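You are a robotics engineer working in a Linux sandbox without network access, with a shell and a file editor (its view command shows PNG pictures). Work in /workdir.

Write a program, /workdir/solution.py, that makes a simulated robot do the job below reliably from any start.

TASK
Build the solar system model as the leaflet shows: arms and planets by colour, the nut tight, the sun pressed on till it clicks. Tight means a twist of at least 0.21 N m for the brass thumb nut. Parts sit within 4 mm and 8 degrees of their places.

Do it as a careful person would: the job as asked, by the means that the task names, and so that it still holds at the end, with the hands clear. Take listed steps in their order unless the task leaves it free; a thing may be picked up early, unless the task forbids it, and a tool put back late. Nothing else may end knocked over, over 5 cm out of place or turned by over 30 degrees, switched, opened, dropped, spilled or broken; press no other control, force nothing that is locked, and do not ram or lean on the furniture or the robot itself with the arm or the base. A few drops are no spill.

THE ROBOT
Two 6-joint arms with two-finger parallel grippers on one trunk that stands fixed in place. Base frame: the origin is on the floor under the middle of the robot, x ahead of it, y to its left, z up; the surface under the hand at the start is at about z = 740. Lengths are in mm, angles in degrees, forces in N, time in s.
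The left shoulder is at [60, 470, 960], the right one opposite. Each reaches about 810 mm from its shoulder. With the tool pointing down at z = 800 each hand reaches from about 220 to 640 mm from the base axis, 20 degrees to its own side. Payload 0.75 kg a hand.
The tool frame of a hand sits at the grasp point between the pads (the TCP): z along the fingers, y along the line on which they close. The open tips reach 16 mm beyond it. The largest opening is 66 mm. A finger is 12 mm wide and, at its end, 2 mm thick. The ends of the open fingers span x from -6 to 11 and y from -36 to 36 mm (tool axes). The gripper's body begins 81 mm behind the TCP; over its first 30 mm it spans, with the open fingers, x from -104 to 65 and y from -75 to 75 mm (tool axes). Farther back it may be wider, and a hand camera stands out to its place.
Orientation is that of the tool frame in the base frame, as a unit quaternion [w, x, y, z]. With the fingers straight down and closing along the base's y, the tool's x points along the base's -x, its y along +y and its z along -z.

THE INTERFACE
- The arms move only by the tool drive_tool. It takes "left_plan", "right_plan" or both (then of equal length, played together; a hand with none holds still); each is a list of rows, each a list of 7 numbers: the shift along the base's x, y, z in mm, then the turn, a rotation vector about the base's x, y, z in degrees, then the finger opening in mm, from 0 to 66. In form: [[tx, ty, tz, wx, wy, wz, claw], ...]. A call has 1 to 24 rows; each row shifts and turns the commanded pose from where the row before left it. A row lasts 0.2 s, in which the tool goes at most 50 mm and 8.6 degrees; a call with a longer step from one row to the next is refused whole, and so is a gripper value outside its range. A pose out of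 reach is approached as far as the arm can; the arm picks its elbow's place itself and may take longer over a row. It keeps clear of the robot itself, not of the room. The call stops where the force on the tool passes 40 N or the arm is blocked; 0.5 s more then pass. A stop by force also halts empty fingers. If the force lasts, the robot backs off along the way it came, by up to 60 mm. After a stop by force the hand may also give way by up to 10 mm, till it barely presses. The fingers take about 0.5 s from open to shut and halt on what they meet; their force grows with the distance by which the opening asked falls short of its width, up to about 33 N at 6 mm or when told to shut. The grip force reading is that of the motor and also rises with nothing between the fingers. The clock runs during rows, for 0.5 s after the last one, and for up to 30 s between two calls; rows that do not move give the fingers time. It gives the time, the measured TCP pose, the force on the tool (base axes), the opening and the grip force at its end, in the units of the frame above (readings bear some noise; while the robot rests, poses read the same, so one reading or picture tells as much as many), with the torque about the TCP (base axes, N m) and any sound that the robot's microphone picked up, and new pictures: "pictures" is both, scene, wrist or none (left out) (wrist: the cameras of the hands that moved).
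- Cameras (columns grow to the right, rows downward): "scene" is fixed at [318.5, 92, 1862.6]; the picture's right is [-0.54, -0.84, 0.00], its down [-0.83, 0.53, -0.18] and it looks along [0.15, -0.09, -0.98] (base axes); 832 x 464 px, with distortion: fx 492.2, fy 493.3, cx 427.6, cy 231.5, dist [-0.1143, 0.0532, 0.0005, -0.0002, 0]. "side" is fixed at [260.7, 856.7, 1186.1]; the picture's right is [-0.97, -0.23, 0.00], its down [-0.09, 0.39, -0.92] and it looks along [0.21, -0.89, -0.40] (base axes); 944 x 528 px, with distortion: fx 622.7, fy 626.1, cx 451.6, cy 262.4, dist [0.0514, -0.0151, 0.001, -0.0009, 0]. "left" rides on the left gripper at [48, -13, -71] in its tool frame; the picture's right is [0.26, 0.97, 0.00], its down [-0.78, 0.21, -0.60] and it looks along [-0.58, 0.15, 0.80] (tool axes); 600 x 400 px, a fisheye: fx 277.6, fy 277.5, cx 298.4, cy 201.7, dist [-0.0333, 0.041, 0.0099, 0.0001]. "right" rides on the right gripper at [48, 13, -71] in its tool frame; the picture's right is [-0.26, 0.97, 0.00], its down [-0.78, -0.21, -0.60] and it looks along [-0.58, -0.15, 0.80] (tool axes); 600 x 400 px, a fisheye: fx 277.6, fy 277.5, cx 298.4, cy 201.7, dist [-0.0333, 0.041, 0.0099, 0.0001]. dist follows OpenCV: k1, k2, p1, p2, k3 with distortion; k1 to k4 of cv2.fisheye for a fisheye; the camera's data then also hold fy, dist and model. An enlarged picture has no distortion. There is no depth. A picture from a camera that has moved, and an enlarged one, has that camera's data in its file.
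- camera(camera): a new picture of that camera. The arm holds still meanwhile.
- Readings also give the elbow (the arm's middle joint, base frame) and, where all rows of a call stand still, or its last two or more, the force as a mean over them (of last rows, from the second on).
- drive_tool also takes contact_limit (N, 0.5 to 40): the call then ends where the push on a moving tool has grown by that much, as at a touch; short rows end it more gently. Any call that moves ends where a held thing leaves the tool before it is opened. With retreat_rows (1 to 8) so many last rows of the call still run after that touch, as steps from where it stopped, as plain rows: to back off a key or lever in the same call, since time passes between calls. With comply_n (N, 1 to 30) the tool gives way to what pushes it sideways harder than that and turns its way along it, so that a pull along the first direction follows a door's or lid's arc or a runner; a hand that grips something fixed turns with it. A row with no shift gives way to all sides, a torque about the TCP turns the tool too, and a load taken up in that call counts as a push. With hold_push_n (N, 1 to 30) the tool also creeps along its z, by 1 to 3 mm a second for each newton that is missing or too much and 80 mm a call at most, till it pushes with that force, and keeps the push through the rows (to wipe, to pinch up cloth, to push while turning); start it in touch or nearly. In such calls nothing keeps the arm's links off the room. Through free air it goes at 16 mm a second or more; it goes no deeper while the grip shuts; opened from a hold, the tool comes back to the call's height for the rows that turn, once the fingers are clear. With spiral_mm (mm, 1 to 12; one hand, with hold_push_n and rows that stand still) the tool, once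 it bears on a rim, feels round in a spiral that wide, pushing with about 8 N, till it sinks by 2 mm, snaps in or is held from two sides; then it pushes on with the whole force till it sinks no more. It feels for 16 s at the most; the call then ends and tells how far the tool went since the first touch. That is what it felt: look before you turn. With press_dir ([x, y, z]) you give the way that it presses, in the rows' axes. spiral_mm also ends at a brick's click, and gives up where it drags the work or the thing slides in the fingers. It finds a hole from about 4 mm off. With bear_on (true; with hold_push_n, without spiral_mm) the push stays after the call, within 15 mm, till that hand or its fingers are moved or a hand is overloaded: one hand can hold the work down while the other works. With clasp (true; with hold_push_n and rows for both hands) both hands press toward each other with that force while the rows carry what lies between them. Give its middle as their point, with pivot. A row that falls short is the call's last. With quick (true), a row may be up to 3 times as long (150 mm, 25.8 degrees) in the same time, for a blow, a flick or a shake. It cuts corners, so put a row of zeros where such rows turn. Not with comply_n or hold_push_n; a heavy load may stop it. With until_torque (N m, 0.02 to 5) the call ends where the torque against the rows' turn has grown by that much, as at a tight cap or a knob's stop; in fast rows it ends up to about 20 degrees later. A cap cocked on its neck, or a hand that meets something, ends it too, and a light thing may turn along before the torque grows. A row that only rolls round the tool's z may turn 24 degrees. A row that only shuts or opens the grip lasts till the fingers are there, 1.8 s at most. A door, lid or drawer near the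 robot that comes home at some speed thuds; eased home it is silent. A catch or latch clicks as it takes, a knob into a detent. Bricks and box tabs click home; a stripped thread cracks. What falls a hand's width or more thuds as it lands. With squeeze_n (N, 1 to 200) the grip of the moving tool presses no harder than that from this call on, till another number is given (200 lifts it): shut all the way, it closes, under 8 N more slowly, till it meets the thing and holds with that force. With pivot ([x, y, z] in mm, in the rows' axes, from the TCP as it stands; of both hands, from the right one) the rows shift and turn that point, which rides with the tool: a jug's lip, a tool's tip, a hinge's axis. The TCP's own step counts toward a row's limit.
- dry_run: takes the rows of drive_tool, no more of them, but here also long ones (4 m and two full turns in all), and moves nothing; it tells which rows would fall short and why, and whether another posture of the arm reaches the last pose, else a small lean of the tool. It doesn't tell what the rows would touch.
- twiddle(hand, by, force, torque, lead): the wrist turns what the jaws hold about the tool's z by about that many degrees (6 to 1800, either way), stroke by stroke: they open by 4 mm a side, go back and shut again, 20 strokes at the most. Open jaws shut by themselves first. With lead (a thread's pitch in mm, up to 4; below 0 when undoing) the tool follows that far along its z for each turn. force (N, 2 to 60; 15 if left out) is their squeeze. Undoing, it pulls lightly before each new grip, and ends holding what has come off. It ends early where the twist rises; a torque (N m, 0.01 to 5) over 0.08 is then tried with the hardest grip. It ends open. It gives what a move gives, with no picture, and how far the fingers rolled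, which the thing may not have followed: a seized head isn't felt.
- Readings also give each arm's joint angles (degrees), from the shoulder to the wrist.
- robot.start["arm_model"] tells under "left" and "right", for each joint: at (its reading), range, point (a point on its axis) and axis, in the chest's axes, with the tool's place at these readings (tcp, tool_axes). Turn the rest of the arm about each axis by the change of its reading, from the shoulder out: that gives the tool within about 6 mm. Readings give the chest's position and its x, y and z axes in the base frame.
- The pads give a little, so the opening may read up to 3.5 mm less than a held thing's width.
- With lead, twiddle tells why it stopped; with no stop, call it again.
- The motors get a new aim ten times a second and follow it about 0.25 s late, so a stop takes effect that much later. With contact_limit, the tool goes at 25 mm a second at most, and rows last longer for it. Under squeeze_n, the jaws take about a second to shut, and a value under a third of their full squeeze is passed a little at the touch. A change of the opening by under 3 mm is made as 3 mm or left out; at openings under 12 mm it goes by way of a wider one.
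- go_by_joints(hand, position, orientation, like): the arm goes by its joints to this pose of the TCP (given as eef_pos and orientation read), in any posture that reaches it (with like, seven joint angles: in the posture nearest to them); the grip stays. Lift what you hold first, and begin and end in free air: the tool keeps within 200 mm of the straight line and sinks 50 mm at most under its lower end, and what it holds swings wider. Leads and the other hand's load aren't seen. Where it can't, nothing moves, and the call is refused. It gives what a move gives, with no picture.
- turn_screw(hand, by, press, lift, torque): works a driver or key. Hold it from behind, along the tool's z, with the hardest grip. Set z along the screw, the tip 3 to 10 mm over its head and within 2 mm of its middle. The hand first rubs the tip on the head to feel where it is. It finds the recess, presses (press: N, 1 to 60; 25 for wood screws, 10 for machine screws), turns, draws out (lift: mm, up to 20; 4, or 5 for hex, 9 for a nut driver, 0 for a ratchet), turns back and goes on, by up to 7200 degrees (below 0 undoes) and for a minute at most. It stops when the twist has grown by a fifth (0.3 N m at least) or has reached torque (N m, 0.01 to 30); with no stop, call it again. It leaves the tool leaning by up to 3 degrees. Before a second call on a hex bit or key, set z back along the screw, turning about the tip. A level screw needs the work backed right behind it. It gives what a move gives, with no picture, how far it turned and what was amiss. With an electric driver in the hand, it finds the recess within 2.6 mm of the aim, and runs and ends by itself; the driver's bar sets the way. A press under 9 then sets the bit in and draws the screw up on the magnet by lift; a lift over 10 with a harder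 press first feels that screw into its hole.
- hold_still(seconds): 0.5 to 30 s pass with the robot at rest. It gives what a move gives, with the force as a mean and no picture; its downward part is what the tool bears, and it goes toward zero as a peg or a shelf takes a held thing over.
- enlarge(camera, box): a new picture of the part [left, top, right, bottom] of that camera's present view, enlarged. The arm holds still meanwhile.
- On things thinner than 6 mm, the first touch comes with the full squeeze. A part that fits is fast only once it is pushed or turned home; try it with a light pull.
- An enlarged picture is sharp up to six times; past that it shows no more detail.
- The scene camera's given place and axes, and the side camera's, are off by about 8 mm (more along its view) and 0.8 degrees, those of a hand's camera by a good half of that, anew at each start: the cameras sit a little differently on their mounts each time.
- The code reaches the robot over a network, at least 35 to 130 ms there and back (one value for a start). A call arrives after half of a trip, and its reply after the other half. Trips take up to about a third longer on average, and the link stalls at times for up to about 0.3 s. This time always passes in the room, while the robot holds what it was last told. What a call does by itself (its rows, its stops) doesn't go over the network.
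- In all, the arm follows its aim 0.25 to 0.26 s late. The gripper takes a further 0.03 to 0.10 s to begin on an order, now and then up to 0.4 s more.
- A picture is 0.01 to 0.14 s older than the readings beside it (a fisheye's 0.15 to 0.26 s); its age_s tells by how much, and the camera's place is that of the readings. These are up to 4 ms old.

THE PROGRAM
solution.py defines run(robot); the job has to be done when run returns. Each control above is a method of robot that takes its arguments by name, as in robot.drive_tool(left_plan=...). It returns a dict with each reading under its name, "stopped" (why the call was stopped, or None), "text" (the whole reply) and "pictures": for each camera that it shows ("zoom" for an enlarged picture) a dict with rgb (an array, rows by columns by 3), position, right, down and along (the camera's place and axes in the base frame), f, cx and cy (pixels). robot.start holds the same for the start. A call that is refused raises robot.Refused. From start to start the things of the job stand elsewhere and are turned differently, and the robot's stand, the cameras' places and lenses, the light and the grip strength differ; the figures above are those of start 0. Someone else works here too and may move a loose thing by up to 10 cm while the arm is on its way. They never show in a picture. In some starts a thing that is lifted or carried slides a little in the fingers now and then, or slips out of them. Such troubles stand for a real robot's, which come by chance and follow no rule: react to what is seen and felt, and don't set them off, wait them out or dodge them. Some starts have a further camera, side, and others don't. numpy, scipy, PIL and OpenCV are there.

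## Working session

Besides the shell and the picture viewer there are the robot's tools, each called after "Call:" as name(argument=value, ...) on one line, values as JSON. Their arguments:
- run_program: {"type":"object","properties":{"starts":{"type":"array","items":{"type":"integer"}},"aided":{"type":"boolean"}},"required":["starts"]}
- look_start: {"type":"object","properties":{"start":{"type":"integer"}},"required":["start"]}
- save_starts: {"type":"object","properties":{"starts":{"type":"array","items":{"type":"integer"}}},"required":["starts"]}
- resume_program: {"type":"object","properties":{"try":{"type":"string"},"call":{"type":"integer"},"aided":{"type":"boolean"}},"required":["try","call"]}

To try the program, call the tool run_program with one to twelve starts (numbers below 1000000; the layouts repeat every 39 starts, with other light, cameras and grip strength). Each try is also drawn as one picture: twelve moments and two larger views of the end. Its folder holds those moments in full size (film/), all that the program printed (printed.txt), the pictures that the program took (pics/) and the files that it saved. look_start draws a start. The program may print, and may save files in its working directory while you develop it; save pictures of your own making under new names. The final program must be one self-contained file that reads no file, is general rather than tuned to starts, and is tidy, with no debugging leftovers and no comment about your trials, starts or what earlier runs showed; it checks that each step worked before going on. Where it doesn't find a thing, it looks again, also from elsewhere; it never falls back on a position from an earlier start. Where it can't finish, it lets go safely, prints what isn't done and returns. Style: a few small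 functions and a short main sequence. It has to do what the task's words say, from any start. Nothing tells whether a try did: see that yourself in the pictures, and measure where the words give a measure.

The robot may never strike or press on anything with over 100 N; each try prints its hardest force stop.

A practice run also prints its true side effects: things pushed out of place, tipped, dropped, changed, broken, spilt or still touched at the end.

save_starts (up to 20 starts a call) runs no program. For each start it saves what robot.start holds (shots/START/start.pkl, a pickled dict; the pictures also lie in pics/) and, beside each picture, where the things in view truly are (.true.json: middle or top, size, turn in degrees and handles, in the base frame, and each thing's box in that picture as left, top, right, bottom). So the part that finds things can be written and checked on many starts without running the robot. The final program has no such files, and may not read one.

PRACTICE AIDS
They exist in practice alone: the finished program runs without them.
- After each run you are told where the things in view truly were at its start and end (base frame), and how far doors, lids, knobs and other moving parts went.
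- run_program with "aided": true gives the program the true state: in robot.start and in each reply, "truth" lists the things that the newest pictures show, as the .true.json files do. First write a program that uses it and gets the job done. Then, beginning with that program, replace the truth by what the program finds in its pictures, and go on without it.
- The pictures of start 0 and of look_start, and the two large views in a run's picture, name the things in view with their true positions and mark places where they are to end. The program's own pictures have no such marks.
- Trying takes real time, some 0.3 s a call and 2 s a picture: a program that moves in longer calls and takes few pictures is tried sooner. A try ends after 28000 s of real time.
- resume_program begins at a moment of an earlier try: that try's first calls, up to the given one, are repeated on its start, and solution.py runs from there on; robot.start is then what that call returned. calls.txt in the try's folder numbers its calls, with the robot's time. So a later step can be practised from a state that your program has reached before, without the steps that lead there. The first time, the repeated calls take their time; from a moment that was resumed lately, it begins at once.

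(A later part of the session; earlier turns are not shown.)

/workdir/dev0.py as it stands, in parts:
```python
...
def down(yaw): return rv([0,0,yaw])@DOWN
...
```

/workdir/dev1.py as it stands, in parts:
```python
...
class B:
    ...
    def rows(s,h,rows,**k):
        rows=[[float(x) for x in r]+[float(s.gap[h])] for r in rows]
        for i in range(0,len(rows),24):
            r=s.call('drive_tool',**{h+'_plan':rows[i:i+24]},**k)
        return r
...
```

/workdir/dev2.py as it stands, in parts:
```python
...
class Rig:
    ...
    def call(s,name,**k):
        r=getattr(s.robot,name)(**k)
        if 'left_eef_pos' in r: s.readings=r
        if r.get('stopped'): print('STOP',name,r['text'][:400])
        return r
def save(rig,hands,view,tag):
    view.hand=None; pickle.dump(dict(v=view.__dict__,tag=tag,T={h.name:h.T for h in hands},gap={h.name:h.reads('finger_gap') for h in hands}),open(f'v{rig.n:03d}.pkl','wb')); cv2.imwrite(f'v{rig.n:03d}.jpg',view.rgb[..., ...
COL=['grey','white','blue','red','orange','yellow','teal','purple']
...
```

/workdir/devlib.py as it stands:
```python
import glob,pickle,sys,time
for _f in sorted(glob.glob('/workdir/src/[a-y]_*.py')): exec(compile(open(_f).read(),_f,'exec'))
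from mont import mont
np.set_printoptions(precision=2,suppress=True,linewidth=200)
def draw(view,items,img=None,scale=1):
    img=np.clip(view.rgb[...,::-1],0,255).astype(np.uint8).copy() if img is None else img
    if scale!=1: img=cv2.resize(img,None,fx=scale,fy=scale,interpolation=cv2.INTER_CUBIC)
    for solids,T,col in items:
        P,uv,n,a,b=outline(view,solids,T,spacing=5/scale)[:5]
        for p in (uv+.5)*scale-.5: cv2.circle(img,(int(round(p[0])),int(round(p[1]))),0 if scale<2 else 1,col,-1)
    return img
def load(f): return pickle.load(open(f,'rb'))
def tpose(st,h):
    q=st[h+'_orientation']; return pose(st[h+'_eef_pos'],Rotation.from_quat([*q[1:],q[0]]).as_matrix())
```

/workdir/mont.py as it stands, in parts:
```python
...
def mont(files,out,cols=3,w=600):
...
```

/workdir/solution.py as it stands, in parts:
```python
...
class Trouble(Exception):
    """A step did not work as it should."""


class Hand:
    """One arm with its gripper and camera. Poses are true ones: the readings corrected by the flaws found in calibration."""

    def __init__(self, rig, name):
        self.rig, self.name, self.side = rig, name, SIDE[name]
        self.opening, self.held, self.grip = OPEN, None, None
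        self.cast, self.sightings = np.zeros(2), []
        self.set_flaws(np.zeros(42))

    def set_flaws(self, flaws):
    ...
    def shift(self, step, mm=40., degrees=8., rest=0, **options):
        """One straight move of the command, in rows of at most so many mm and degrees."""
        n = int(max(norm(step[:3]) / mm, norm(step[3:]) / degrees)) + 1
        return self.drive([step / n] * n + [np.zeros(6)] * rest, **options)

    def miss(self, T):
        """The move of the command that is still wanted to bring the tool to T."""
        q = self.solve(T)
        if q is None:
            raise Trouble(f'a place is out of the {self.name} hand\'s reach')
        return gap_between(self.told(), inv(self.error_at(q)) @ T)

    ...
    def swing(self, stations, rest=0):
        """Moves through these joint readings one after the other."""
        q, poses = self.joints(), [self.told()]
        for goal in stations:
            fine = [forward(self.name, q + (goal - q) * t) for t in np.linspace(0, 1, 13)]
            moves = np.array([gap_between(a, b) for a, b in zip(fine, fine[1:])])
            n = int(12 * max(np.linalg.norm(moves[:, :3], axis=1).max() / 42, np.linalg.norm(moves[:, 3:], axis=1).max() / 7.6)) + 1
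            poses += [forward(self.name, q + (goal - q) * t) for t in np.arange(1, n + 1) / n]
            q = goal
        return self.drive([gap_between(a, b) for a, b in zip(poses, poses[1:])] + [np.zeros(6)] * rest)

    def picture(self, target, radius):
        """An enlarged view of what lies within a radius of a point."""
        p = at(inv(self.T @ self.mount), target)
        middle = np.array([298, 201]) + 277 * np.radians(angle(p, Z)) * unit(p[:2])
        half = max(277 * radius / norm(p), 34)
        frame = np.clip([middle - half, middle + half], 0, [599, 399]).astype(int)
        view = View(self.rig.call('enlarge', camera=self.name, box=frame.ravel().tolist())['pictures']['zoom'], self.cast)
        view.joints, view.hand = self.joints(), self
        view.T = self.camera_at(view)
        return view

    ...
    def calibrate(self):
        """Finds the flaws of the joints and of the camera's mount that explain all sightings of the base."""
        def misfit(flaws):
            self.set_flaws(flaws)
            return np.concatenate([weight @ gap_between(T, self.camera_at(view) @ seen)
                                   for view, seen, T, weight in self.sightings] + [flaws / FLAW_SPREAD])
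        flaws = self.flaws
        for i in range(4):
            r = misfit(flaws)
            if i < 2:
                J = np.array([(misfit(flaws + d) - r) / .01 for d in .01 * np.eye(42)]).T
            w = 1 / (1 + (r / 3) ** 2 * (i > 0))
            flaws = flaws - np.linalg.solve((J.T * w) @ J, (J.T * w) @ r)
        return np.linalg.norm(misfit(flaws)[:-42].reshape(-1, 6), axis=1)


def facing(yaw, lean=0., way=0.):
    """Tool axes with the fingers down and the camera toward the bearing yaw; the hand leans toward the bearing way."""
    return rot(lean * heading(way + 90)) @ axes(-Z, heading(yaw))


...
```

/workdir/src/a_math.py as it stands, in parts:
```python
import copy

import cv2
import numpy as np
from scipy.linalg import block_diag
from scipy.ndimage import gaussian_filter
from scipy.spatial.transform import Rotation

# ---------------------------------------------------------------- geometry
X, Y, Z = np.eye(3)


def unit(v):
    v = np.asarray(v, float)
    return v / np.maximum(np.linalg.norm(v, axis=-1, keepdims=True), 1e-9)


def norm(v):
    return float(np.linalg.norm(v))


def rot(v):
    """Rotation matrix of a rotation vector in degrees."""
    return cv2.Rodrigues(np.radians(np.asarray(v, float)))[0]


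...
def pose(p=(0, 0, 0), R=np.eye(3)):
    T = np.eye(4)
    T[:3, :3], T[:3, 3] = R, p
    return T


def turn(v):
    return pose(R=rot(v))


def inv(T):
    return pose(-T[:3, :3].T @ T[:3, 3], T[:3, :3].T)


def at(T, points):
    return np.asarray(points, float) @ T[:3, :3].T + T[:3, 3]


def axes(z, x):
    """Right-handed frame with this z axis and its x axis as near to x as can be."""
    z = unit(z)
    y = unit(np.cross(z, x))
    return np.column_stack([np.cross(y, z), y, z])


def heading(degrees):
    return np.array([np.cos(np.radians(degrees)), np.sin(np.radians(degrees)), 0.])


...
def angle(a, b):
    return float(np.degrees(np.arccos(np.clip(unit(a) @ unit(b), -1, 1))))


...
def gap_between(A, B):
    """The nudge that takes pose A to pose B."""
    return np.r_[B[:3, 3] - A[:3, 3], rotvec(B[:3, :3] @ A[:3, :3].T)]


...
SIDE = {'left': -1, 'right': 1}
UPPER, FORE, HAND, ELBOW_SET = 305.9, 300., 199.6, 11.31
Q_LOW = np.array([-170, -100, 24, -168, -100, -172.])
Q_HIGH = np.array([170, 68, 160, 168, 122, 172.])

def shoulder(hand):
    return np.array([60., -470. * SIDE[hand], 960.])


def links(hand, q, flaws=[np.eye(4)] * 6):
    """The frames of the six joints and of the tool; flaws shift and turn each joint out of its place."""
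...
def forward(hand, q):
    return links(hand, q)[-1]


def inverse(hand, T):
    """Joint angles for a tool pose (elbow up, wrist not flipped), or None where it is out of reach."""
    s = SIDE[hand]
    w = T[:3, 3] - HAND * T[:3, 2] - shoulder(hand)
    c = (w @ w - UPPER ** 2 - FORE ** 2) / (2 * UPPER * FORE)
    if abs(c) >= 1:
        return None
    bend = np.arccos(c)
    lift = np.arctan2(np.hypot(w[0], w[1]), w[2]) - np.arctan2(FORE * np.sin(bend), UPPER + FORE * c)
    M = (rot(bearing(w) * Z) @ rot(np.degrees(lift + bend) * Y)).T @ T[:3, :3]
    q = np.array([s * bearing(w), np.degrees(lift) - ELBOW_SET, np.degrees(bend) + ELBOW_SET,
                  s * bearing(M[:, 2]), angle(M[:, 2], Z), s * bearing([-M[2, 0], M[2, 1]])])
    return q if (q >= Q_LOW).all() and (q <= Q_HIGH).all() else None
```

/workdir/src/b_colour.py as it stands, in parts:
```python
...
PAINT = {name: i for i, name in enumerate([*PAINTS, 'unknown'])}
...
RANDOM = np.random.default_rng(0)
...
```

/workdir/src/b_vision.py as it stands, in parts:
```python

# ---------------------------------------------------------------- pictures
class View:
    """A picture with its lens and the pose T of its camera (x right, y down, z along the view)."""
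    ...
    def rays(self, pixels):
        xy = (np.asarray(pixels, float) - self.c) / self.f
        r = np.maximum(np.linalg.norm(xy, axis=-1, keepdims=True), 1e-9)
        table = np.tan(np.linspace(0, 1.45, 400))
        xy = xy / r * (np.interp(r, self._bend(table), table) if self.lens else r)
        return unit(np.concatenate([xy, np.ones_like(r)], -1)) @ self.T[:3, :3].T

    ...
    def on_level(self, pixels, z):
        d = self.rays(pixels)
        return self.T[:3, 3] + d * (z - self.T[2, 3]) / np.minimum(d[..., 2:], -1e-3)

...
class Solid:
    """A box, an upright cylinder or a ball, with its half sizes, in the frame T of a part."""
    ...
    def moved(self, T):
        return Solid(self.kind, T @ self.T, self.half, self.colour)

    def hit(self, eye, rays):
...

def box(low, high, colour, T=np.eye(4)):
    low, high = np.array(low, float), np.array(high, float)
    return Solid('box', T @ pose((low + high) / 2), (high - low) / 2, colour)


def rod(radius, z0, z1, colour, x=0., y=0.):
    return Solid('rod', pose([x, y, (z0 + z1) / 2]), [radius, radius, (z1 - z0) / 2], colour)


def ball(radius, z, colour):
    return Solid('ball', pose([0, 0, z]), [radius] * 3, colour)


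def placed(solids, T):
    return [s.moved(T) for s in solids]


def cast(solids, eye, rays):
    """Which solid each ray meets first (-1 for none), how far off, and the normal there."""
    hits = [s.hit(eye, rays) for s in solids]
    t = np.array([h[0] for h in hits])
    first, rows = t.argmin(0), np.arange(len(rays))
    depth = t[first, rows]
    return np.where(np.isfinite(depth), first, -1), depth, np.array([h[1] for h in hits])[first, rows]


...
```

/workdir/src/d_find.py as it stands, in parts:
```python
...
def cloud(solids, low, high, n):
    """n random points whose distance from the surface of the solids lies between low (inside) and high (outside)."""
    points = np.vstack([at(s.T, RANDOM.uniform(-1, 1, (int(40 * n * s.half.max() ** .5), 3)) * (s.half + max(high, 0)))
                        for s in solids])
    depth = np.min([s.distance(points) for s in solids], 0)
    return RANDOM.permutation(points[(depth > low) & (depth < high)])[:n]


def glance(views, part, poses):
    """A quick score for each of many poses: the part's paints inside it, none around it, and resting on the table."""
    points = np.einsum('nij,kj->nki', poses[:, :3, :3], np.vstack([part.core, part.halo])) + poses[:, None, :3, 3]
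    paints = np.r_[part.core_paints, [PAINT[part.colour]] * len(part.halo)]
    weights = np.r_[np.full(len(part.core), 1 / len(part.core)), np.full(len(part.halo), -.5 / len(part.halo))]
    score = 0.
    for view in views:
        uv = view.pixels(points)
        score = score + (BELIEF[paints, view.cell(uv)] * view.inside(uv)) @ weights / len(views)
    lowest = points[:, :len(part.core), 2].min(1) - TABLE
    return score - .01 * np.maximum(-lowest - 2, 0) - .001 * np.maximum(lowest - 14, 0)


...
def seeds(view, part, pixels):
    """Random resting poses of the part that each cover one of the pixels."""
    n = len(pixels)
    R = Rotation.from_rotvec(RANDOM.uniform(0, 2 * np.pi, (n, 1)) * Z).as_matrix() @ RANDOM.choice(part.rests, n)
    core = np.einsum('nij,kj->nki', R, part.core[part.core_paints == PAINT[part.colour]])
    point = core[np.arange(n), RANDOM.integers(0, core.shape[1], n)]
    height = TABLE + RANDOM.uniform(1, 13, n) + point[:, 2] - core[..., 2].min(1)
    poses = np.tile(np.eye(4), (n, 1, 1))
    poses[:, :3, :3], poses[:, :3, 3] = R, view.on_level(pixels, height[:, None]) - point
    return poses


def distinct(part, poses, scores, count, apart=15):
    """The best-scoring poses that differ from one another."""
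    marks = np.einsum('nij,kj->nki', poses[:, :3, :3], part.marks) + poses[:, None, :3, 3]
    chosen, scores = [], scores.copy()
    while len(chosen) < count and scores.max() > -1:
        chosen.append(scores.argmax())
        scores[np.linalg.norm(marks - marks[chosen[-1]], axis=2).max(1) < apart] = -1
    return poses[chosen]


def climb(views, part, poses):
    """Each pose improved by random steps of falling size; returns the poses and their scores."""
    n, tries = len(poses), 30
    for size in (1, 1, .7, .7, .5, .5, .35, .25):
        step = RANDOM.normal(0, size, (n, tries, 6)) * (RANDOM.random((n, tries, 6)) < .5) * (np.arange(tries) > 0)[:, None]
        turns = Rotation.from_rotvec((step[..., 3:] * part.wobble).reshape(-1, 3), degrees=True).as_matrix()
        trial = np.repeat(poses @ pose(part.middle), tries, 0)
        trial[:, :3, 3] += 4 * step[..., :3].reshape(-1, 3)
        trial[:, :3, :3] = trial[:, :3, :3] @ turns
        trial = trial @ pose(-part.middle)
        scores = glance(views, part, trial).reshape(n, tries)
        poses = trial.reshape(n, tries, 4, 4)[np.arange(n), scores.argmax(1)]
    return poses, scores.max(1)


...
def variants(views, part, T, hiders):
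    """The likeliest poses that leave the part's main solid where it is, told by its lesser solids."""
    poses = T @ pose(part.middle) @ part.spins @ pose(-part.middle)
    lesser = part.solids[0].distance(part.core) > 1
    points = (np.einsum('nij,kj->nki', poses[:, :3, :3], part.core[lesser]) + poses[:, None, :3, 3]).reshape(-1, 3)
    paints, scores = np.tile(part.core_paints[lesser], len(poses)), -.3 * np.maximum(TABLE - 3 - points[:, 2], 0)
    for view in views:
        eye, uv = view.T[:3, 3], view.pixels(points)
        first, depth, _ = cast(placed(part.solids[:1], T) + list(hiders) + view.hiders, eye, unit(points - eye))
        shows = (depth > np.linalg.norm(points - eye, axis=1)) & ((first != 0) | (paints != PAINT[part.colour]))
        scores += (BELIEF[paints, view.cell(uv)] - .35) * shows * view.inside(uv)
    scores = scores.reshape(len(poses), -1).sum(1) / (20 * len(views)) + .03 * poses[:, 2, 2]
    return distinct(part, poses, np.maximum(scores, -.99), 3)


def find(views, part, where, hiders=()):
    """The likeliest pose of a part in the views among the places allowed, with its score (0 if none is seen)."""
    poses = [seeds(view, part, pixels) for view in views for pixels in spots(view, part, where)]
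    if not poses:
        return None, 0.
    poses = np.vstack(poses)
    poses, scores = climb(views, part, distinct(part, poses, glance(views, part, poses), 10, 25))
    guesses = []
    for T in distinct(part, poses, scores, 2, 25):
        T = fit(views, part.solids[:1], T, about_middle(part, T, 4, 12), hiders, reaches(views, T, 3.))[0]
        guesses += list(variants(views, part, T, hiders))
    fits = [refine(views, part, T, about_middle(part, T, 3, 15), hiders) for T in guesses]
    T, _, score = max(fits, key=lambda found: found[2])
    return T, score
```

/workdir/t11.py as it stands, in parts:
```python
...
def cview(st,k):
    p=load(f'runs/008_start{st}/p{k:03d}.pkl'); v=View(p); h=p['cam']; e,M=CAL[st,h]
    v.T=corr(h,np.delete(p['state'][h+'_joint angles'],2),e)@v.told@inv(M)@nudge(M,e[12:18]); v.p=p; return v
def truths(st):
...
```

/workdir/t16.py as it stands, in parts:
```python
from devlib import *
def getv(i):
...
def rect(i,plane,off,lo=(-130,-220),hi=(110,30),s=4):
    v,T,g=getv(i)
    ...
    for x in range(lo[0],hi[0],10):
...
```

View /workdir/tmp/m.png

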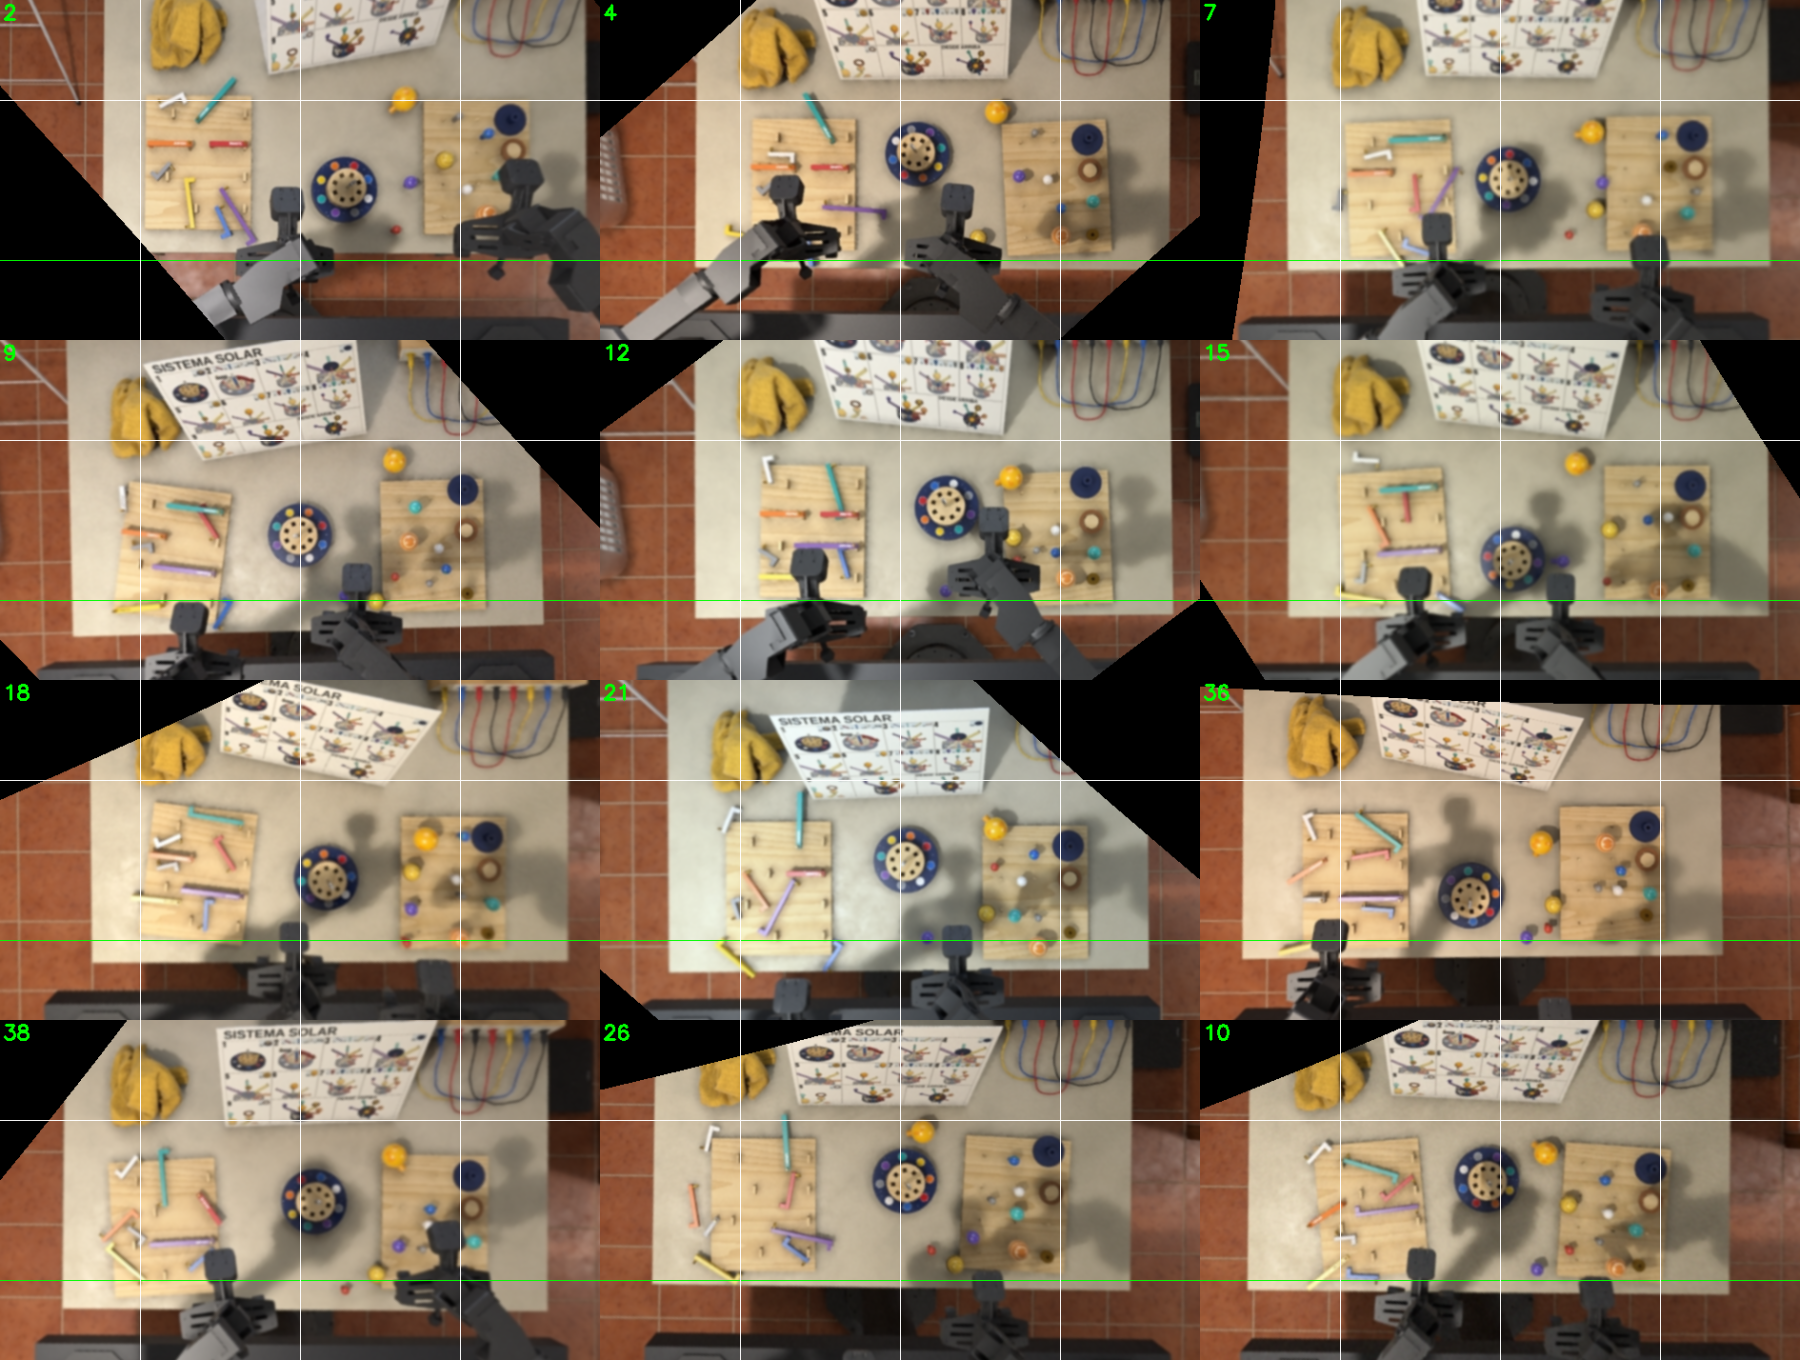

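```bash
cd /workdir; python3 - <<'E'
import re
s=open('src/a_math.py').read()
s=s.replace('''import copy

import cv2
import numpy as np
from scipy.linalg import block_diag
from scipy.ndimage import gaussian_filter
from scipy.spatial.transform import Rotation
''','''import copy
from collections import namedtuple

import cv2
import numpy as np
from scipy.linalg import block_diag
from scipy.ndimage import gaussian_filter
from scipy.spatial import ConvexHull
from scipy.spatial.distance import cdist
from scipy.spatial.transform import Rotation
''')
s=s.replace('''def turn(v):
''','''def poses(p, R):
    """Many poses at once."""
    T = np.tile(np.eye(4), (len(R), 1, 1))
    T[:, :3, :3], T[:, :3, 3] = R, p
    return T


def turn(v):
''')
s=s.replace("return np.column_stack([np.cross(y, z), y, z])","return np.stack(np.broadcast_arrays(np.cross(y, z), y, z), -1)")
s=s.replace("return float(np.degrees(np.arccos(np.clip(unit(a) @ unit(b), -1, 1))))","return np.degrees(np.arccos(np.clip((unit(a) * unit(b)).sum(-1), -1, 1)))")
s=s.replace("Q_LOW = np.array([-170, -100, 24, -168, -100, -172.])","Q_LOW = np.array([-120, -95, 22, -165, 10, -171.])").replace("Q_HIGH = np.array([170, 68, 160, 168, 122, 172.])","Q_HIGH = np.array([120, 68, 150, 165, 122, 171.])")
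s=s[:s.index('def inverse')]+'''def inverse(hand, T):
    """Joint angles for tool poses, with the elbow up and the wrist not flipped; the arm is stretched for those out of reach."""
    s = SIDE[hand]
    x, y, z = np.moveaxis(T[..., :3, 3] - HAND * T[..., :3, 2] - shoulder(hand), -1, 0)
    c = np.clip((x * x + y * y + z * z - UPPER ** 2 - FORE ** 2) / (2 * UPPER * FORE), -1, 1)
    swing, bend = np.arctan2(y, x), np.arccos(c)
    lift = np.arctan2(np.hypot(x, y), z) - np.arctan2(FORE * np.sin(bend), UPPER + FORE * c)
    back = Rotation.from_euler('zy', -np.stack([swing, lift + bend], -1).reshape(-1, 2)).as_matrix()
    M = back.reshape(T[..., :3, :3].shape) @ T[..., :3, :3]
    q = [s * swing, lift, bend, s * np.arctan2(M[..., 1, 2], M[..., 0, 2]), np.arccos(np.clip(M[..., 2, 2], -1, 1)),
         s * np.arctan2(M[..., 2, 1], -M[..., 2, 0])]
    return np.degrees(np.stack(q, -1)) + [0, -ELBOW_SET, ELBOW_SET, 0, 0, 0]


def strain(q):
    """How awkward postures are: the nearer a joint is to its limit the more, and infinitely so beyond it."""
    room = np.minimum(q - Q_LOW, Q_HIGH - q)
    return np.where(room.min(-1) > 0, 2 * np.exp(-np.abs(room) / 9).sum(-1), np.inf)
'''
open('src/a_math.py','w').write(s)

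s=open('src/b_vision.py').read()
s=s.replace('''        return Solid(self.kind, T @ self.T, self.half, self.colour)
''','''        solid = copy.copy(self)
        solid.T = T @ self.T
        return solid
''')
s=s.replace('''def box(low, high''','''class Hull(Solid):
    """The convex hull of some corners."""

    def __init__(self, corners, colour):
        middle = corners.mean(0)
        super().__init__('hull', pose(middle), np.abs(corners - middle).max(0), colour)
        planes = np.unique(ConvexHull(corners - middle).equations.round(4), axis=0)
        self.normals, self.offsets = planes[:, :3], planes[:, 3]

    def hit(self, eye, rays):
        slope = rays @ self.T[:3, :3] @ self.normals.T + 1e-12
        t = -(self.normals @ at(inv(self.T), eye) + self.offsets) / slope
        near, far = np.where(slope < 0, t, -np.inf), np.where(slope > 0, t, np.inf).min(1)
        t = near.max(1)
        return np.where((t < far) & (t > 0), t, np.inf), self.normals[near.argmax(1)] @ self.T[:3, :3].T

    def distance(self, points):
        return (at(inv(self.T), points) @ self.normals.T + self.offsets).max(-1)


class Room:
    """Solids to keep clear of."""

    def __init__(self, solids):
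        self.solids = [s for s in solids if s.half[2] > .2]
        self.middles = np.array([s.T[:3, 3] for s in self.solids])
        self.bounds = np.array([norm(s.half) for s in self.solids])

    def clearance(self, points, radii, far):
        """The least distance between the solids and balls about the points; told up to far."""
        near = cdist(self.middles, points) - radii - self.bounds[:, None] < far
        return min([far] + [(self.solids[i].distance(points[near[i]]) - radii[near[i]]).min() for i in np.flatnonzero(near.any(1))])


def box(low, high''')
s=s.replace('''    hits = [s.hit(eye, rays) for s in solids]
''','''    offsets = np.array([s.T[:3, 3] for s in solids]) - eye
    wide = (offsets ** 2).sum(1) - (offsets @ rays.T).max(1, initial=0) ** 2 > [s.half @ s.half for s in solids]
    hits = [(np.full(len(rays), np.inf), rays) if missed else s.hit(eye, rays) for s, missed in zip(solids, wide)]
''')
open('src/b_vision.py','w').write(s)
s=open('src/d_find.py').read()
s=re.sub(r'\bposes\b','guesses',s)
s=s.replace('''    guesses = np.tile(np.eye(4), (n, 1, 1))
    guesses[:, :3, :3], guesses[:, :3, 3] = R, view.on_level(pixels, height[:, None]) - point
    return guesses
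''','''    return poses(view.on_level(pixels, height[:, None]) - point, R)
''')
s=s.replace('''    guesses = []
    for T in distinct(part, guesses, scores, 2, 25):''','''    rough = []
    for T in distinct(part, guesses, scores, 2, 25):''').replace("guesses += list(variants","rough += list(variants").replace("hiders) for T in guesses]","hiders) for T in rough]")
for a,b in (('each of many guesses','each of many poses'),('resting guesses','resting poses'),('best-scoring guesses','best-scoring poses'),('returns the guesses','returns the poses'),('likeliest guesses','likeliest poses')): s=s.replace(a,b)
open('src/d_find.py','w').write(s)
E
cat > src/e_parts.py <<'E'


# ---------------------------------------------------------------- the parts
TABLE = 740.
HUB_TOP, POST_TOP, SOCKET_RING, BAR, PEG, PIN, STEM, BOSS, NUT = 40., 108., 31., 10., 16., 14., 15.4, 22., 10.
PLANETS = {  # colour of the arm and of the ball, length of the arm, radius of the ball; in their order round the base
    'mercury': ('grey', 'stone', 53, 9), 'venus': ('white', 'white', 66, 12), 'earth': ('blue', 'blue', 79, 12.5),
    'mars': ('red', 'rust', 92, 10.5), 'jupiter': ('orange', 'amber', 107, 23), 'saturn': ('yellow', 'gold', 123, 19),
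    'uranus': ('teal', 'teal', 139, 16), 'neptune': ('purple', 'purple', 155, 15.5)}

# Where a part can be gripped: between two of its points, so wide, closing along the axes marked, with the fingers leaning
# so freely from its upright, and with that point so far along the fingers (from the deepest hold to the slightest).
Handle = namedtuple('Handle', 'start end width closing lean depths cost')


class Part:
    """A part's shape, the ways in which it may rest and be gripped, its seat in the model and where it is now."""

    def __init__(self, name, kind, solids, handles=(), rests=((0, 0, 0),), on=None, seat=np.eye(4)):
        self.name, self.kind, self.solids, self.colour = name, kind, solids, solids[0].colour
        self.handles, self.rests, self.on, self.seat = handles, np.array([rot(r) for r in rests]), on, seat
        self.carrier, self.local, self.grasps = None, None, None
        painted = [s for s in solids if s.colour != 'unknown']
        cores = [cloud([s], -2.5, -min(.8, s.half[2] / 2), 50 if s is solids[0] else 12) for s in painted]
        self.core = np.vstack(cores)
        self.core_paints = np.repeat([PAINT[s.colour] for s in painted], [len(c) for c in cores])
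        self.halo, self.skin = cloud(solids, 3, 6, 60), cloud(solids, -.5, 0, 240)
        self.middle, half = solids[0].T[:3, 3], solids[0].half
        self.size = np.linalg.norm(self.skin - self.middle, axis=1).max()
        self.area = 3.5 * half[0] * half[1]
        self.marks = self.middle + np.diag([half[0] * (kind in ('arm', 'base')), 0, 30])
        self.spins = spins(kind)
        self.wobble = np.minimum(250 / np.array([max(half[1:]), max(half[::2]), max(half[:2])]), 15)

    @property
    def T(self):
        return self.carrier.T @ self.local if self.carrier else self.local

    @property
    def centre(self):
        return at(self.T, self.middle)

    @property
    def goal(self):
        return self.on.T @ self.seat

    def put(self, T, carrier=None):
        """Notes the part's pose, and the hand or the part that it moves with."""
        self.carrier, self.local = carrier, inv(carrier.T) @ T if carrier else T


def spins(kind):
    """Turns about a part's middle that leave its main solid as it is."""
    if kind == 'arm':
        return np.array([turn(flip * Z) @ turn(roll * X) for flip in (0, 180) for roll in range(0, 360, 15)])
    if kind in ('ball', 'sun'):
        return np.array([turn(tilt * heading(way)) for tilt in range(0, 180, 12)
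                         for way in np.arange(0, 360, 12 / np.sin(np.radians(tilt + .1)))])
    return np.array([turn(way * Z) for way in (range(0, 360, 5) if kind == 'base' else [0])])


def make_base():
    solids = [rod(79.2, 0, 18, 'navy'), rod(46, 18, HUB_TOP, 'wood'), rod(3.8, HUB_TOP, POST_TOP - 1.5, 'unknown')]
    for i, (colour, *_) in enumerate(PLANETS.values()):
        solids += placed([box([-5.28, -5.28, HUB_TOP], [5.28, 5.28, HUB_TOP + .05], 'hole', pose(SOCKET_RING * X)),
                          rod(10.07, 18, 18.05, colour, 61.45)], turn(45 * i * Z))
    return Part('base', 'base', solids, [Handle(50 * Z, 62 * Z, 8, X + Y, .4, (6, 10), 0)])


def make_arm(name, colour, length, base, index):
    solids = [box([-5.8, -5.85, 0], [length - 6.2, 5.85, 9.8], colour), box([-5, -5, -15], [5, 5, 0], colour),
              rod(2.75, 9.8, 23.5, 'brass', length - 12)]
    near, far = np.array([2, 0, BAR / 2]), np.array([length - 14, 0, BAR / 2])
    handles = [Handle(near, near + 22 * X, 12, Y, .4, (10.5, 14), 0), Handle(near, far, 12, Y, .6, (10.5, 14), .2),
               Handle(near, far, BAR, Z, 1, (10.5, 14), .2), Handle(-9 * Z, -11 * Z, 10, X, 9, (10.5, 14), 1)]
    return Part(name + ' arm', 'arm', solids, handles, [(0, 0, 0), (0, 5, 0), (90, 0, 0), (-90, 0, 0)],
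                base, turn(45 * index * Z) @ pose([SOCKET_RING, 0, HUB_TOP]))


def make_ball(name, kind, colour, radius, stem, on, foot, more=()):
    reach = radius + STEM
    lying = np.degrees(np.arccos(radius / np.hypot(reach, stem)) + np.arctan2(stem, reach))
    solids = [ball(radius - .4, 0, colour), rod(stem, -reach, -.8 * radius, colour), *more]
    handles = [Handle(0 * Z, 0 * Z, 2 * radius, X + Y + .1 * Z, .6, (5, 9), 0)] * 3
    handles += [Handle((4 - reach) * Z, (8 - reach) * Z, 2 * stem, X + Y, 9, (9, 13), .5)]
    return Part(name, kind, solids, handles, [(0, 0, 0), (0, 0, 0), (lying, 0, 0), (lying, 0, 0), (115, 0, 0), (160, 0, 0)],
                on, pose(foot + reach * Z))


def make_parts():
    base = make_base()
    parts = [base]
    for i, (name, (colour, paint, length, radius)) in enumerate(PLANETS.items()):
        arm = make_arm(name, colour, length, base, i)
        ledge = [rod(21.5, -5, -2, paint)] * (name == 'saturn')
        parts += [arm, make_ball(name, 'ball', paint, radius, 6.25, arm, [length - 12, 0, BAR], ledge)]
    clamp = HUB_TOP + BAR
    parts += [make_ball('sun', 'sun', 'sun', 28, 8, base, (clamp + BOSS + NUT) * Z),
              Part('clamp disc', 'disc', [rod(39.5, 0, 3.5, 'navy'), rod(11, 3.5, BOSS, 'navy'), rod(4.3, BOSS, BOSS + .05, 'unknown')],
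                   [Handle(13 * Z, 15 * Z, 22, X + Y, .3, (8, 11), 0)], on=base, seat=pose(clamp * Z)),
              Part('nut', 'nut', [rod(14.7, 0, NUT, 'brass'), rod(4.1, NUT, NUT + .05, 'unknown')],
                   [Handle(5 * Z, 5 * Z, 29.4, X + Y, 0, (12.5, 13), 0)], on=base, seat=pose((clamp + BOSS) * Z)),
              Part('ring', 'ring', [rod(29, 0, 5, 'brown'), rod(19.5, 5, 5.05, 'unknown')],
                   [Handle(2.5 * Z, 2.5 * Z, 58, X + Y, .15, (12, 14), 0)], seat=pose(-2 * Z))]
    parts = {part.name: part for part in parts}
    parts['ring'].on = parts['saturn']
    return parts
E
cat > src/f_hand.py <<'E'


# ---------------------------------------------------------------- the hands
OPEN = 66.
STILL = np.zeros(6)
MOUNT = {hand: pose([48, 12.8 * s, -70.9], axes([-.58, -.155 * s, .8], [-.259 * s, .966, 0])) for hand, s in SIDE.items()}
FLAW_SPREAD = np.array([[20, 20, 3, .4, .4, 4], [1.5, 1.5, 1.5, .3, 3, .3], [1.5, 1.5, 1.5, .3, 3, .3], [1.5, 1.5, 1.5, .3, .3, 4],
                        [.7, .7, .7, .2, 4, .2], [.5, .5, .3, .2, .2, 4], [8, 8, 8, .6, .6, .6]]).ravel()
FINGER = np.array([(-73, -25, 19, 5, 28), (-48, -33, 27, 4, 28), (16, -2.5, 8, 0, 2)])  # z, x from and to, y from and to


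def finger_points(levels, across):
    """Points round the outline of one shut finger at each level along it."""
    ends = [[np.interp(z, FINGER[:, 0], column) for column in FINGER.T] for z in levels]
    return np.array([(x, y, z) for z, x0, x1, y0, y1 in ends for x in np.linspace(x0, x1, across) for y in (y0, y1)])


def body_solids(side):
    """The gripper's rail, its housing, the camera, the bracket opposite and the wrist."""
    return [box([-22, -75, -98], [24, 75, -73], 'black'), box([-42, -22, -135], [30, 22, -87], 'black'),
            box([24, 13 * side - 11, -94], [63, 13 * side + 11, -72], 'black'), box([-104, -23, -138], [-42, 23, -96], 'black'),
            box([-40, -40, -225], [40, 40, -135], 'black')]


def lattice(solid):
    """Points about 14 mm apart on the faces of a box."""
    grid = np.stack(np.meshgrid(*[np.linspace(-1, 1, int(h / 7) + 2) for h in solid.half]), -1).reshape(-1, 3)
    return at(solid.T, grid[np.abs(grid).max(1) == 1] * solid.half)


class Trouble(Exception):
    """A step did not work as it should."""


class Hand:
    """One arm with its gripper and camera. Poses are true ones: the readings corrected by the flaws found in calibration."""

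    def __init__(self, bench, name):
        self.bench, self.name, self.side = bench, name, SIDE[name]
        self.opening, self.held, self.cast, self.sightings = OPEN, None, np.zeros(2), []
        self.body = body_solids(self.side)
        self.fingers = [Hull(finger_points(FINGER[:, 0], 2) * [1, s, 1], 'black') for s in (-1, 1)]
        finger, body = finger_points(24 - np.geomspace(8, 97, 14), 5), np.vstack([lattice(s) for s in self.body])
        self.points = np.vstack([finger, finger * [1, -1, 1], body])
        self.travel = np.repeat([.5 * Y, -.5 * Y, 0 * Y], [len(finger), len(finger), len(body)], 0)
        self.radii = np.r_[np.tile(.04 * (16 - finger[:, 2]), 2), np.full(len(body), 5.), np.full(12, 45.)]
        self.set_flaws(np.zeros(42))

    def set_flaws(self, flaws):
        self.flaws = flaws
        *self.joint_flaws, camera = (pose(f[:3], rot(f[3:])) for f in flaws.reshape(7, 6))
        self.mount = MOUNT[self.name] @ camera
        self.zeros = flaws[[5, 10, 16, 23, 28, 35]] * [self.side, 1, 1, self.side, 1, self.side]

    @property
    def other(self):
        return next(hand for hand in self.bench.hands if hand is not self)

    def reads(self, what):
        return self.bench.readings[self.name + '_' + what]

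    def joints(self):
        return np.delete(self.reads('joint angles'), 2)

    def told(self):
        return pose(self.reads('eef_pos'), Rotation.from_quat(np.roll(self.reads('orientation'), -1)).as_matrix())

    def true_at(self, q):
        return links(self.name, q, self.joint_flaws)[-1]

    def error_at(self, q):
        return self.true_at(q) @ inv(forward(self.name, q))

    @property
    def T(self):
        return self.error_at(self.joints()) @ self.told()

    def solve(self, T):
        """The joint readings at which the tool is at these poses."""
        return inverse(self.name, pose(-self.flaws[:3]) @ T) - self.zeros

    def bones(self, T, q):
        """The shoulder, the elbow and the wrist."""
        swing, lift = self.side * (q[0] + self.zeros[0]), np.radians(q[1] + self.zeros[1] + ELBOW_SET)
        top = shoulder(self.name) + self.flaws[:3]
        return top, top + UPPER * (np.sin(lift) * heading(swing) + np.cos(lift) * Z), at(T, -HAND * Z)

    def skin(self, T, q, opening):
        """Points and radii of balls that cover the gripper and the arm."""
        top, elbow, wrist = self.bones(T, q)
        arm = [np.linspace(top, elbow, 7)[2:], np.linspace(elbow, wrist, 8)[1:]]
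        return np.vstack([at(T, self.points + opening * self.travel), *arm]), self.radii

    def gripper(self, T, opening):
        fingers = [finger.moved(T @ pose(s * opening / 2 * Y)) for finger, s in zip(self.fingers, (-1, 1))]
        return fingers + placed(self.body, T)

    def solids(self, T=None, opening=None):
        """The gripper and the arm as solids, at a tool pose or where they are now."""
        T, opening = (self.T, self.reads('finger_gap')) if T is None else (T, opening)
        bones = self.bones(T, self.solve(T))
        return self.gripper(T, opening) + [box([-38, -38, -20], [38, 38, norm(b - a)], 'black', pose(a, axes(b - a, Z + .01 * X)))
                                           for a, b in zip(bones, bones[1:])]

    def drive(self, steps, **options):
        rows = [[*map(float, step), float(self.opening)] for step in steps]
        for i in range(0, len(rows), 24):
            reply = self.bench.call('drive_tool', **{self.name + '_plan': rows[i:i + 24]}, **options)
            if reply['stopped']:
                break
        return reply

    def set_opening(self, opening, **options):
        self.opening = float(np.clip(opening, 0, OPEN))
        self.drive([STILL] * 3, **options)

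    def shift(self, step, mm=30., degrees=7., rest=0, **options):
        """One straight move of the command, in rows of at most so many mm and degrees."""
        n = int(max(norm(step[:3]) / mm, norm(step[3:]) / degrees)) + 1
        return self.drive([step / n] * n + [STILL] * rest, **options)

    def miss(self, T):
        """The move of the command that is still wanted to bring the tool to T."""
        now, goal = self.solve(np.array([self.T, T]))
        return gap_between(forward(self.name, now), forward(self.name, goal))

    def line_to(self, T, within=1.5, tries=3, **options):
        """Goes straight to T and corrects what the soft joints leave over. False if something stopped the hand."""
        for _ in range(tries):
            step = self.miss(T)
            if max(norm(step[:3]), 1.5 * norm(step[3:])) < within:
                break
            if self.shift(step, **options)['stopped']:
                return False
        return True

    def swing(self, stations, rest=0):
        """Moves through these joint readings one after the other."""
        q, way = self.joints(), [self.told()]
        for goal in stations:
            fine = [forward(self.name, q + (goal - q) * t) for t in np.linspace(0, 1, 13)]
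            moves = np.array([gap_between(a, b) for a, b in zip(fine, fine[1:])])
            n = int(12 * max(np.linalg.norm(moves[:, :3], axis=1).max() / 40, np.linalg.norm(moves[:, 3:], axis=1).max() / 7.6)) + 1
            way += [forward(self.name, q + (goal - q) * t) for t in np.arange(1, n + 1) / n]
            q = goal
        return self.drive([gap_between(a, b) for a, b in zip(way, way[1:])] + [STILL] * rest)

    def picture(self, target, radius):
        """An enlarged view of what lies within a radius of a point."""
        p = at(inv(self.T @ self.mount), target)
        middle = np.clip(np.array([298, 201]) + 277 * np.radians(angle(p, Z)) * unit(p[:2]), 0, [599, 399])
        half = max(277 * np.arctan(radius / norm(p)), 34)
        frame = np.clip([middle - half, middle + half], 0, [599, 399]).astype(int)
        view = View(self.bench.call('enlarge', camera=self.name, box=frame.ravel().tolist())['pictures']['zoom'], self.cast)
        view.joints = self.joints()
        view.T, view.hiders = self.camera_at(view), self.solids()[:2] + self.other.solids()
        return view

    def camera_at(self, view):
        return self.error_at(view.joints) @ view.told @ inv(MOUNT[self.name]) @ self.mount

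    def find_flaws(self):
        """Finds the flaws of the joints and of the camera's mount that explain all sightings of the base."""
        def misfit(flaws):
            self.set_flaws(flaws)
            return np.concatenate([weight @ gap_between(T, self.camera_at(view) @ seen)
                                   for view, seen, T, weight in self.sightings] + [flaws / FLAW_SPREAD])
        flaws = self.flaws
        for i in range(4):
            r = misfit(flaws)
            if i < 2:
                J = np.array([(misfit(flaws + d) - r) / .01 for d in .01 * np.eye(42)]).T
            w = 1 / (1 + (r / 3) ** 2 * (i > 0))
            flaws = flaws - np.linalg.solve((J.T * w) @ J, (J.T * w) @ r)
        return np.linalg.norm(misfit(flaws)[:-42].reshape(-1, 6), axis=1)


def facing(yaw, lean=0., way=0.):
    """Tool axes with the fingers down and the camera toward the bearing yaw; the hand leans toward the bearing way."""
    return rot(lean * heading(way + 90)) @ axes(-Z, heading(yaw))


def random_axes(n, lean):
    """Random tool axes with the fingers within so many degrees of straight down."""
    tilts = Rotation.from_rotvec(lean * RANDOM.random((n, 1)) ** .6 * unit(RANDOM.normal(size=(n, 3)) * [1, 1, 0]), degrees=True)
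    return tilts.as_matrix() @ axes(-Z, RANDOM.normal(size=(n, 3)))
E
cat > t17.py <<'E'
from devlib import *
for h in SIDE:
    q=RANDOM.uniform(Q_LOW,Q_HIGH,(5,6))*[.5,.3,1,1,1,1]; T=np.array([forward(h,x) for x in q]); print(np.abs(inverse(h,T)-q).max(1),np.abs(inverse(h,T[0])-q[0]).max())
t=time.time(); P=make_parts(); print(time.time()-t,[len(p.skin) for p in P.values()])
H=Hand(None,'right'); print(len(H.points))
from t16 import getv
ims=[]
for i in (0,5,10,12):
    v,T,g=getv(i); S=H.solids(T,g); im=np.clip(v.rgb[...,::-1]*1.5,0,255).astype(np.uint8).copy()
    grid=np.stack(np.meshgrid(np.arange(600),np.arange(600)),-1).reshape(-1,2)
    f=cast(S,v.T[:3,3],v.rays(grid))[0].reshape(600,600); e=(f!=np.roll(f,1,0))|(f!=np.roll(f,1,1)); im[e]=(0,255,0); ims.append(im)
mont(ims,'tmp/m.png',4,480)
E
./py t17.py
```

```text
[0. 0. 0. 0. 0.] 2.842170943040401e-14
[  0.     0.     0.   191.86 180.  ] 1.4210854715202004e-14
2.0867154598236084 [240, 240, 240, 240, 240, 240, 240, 240, 240, 240, 240, 240, 240, 240, 240, 240, 240, 240, 240, 240, 240]
950
```

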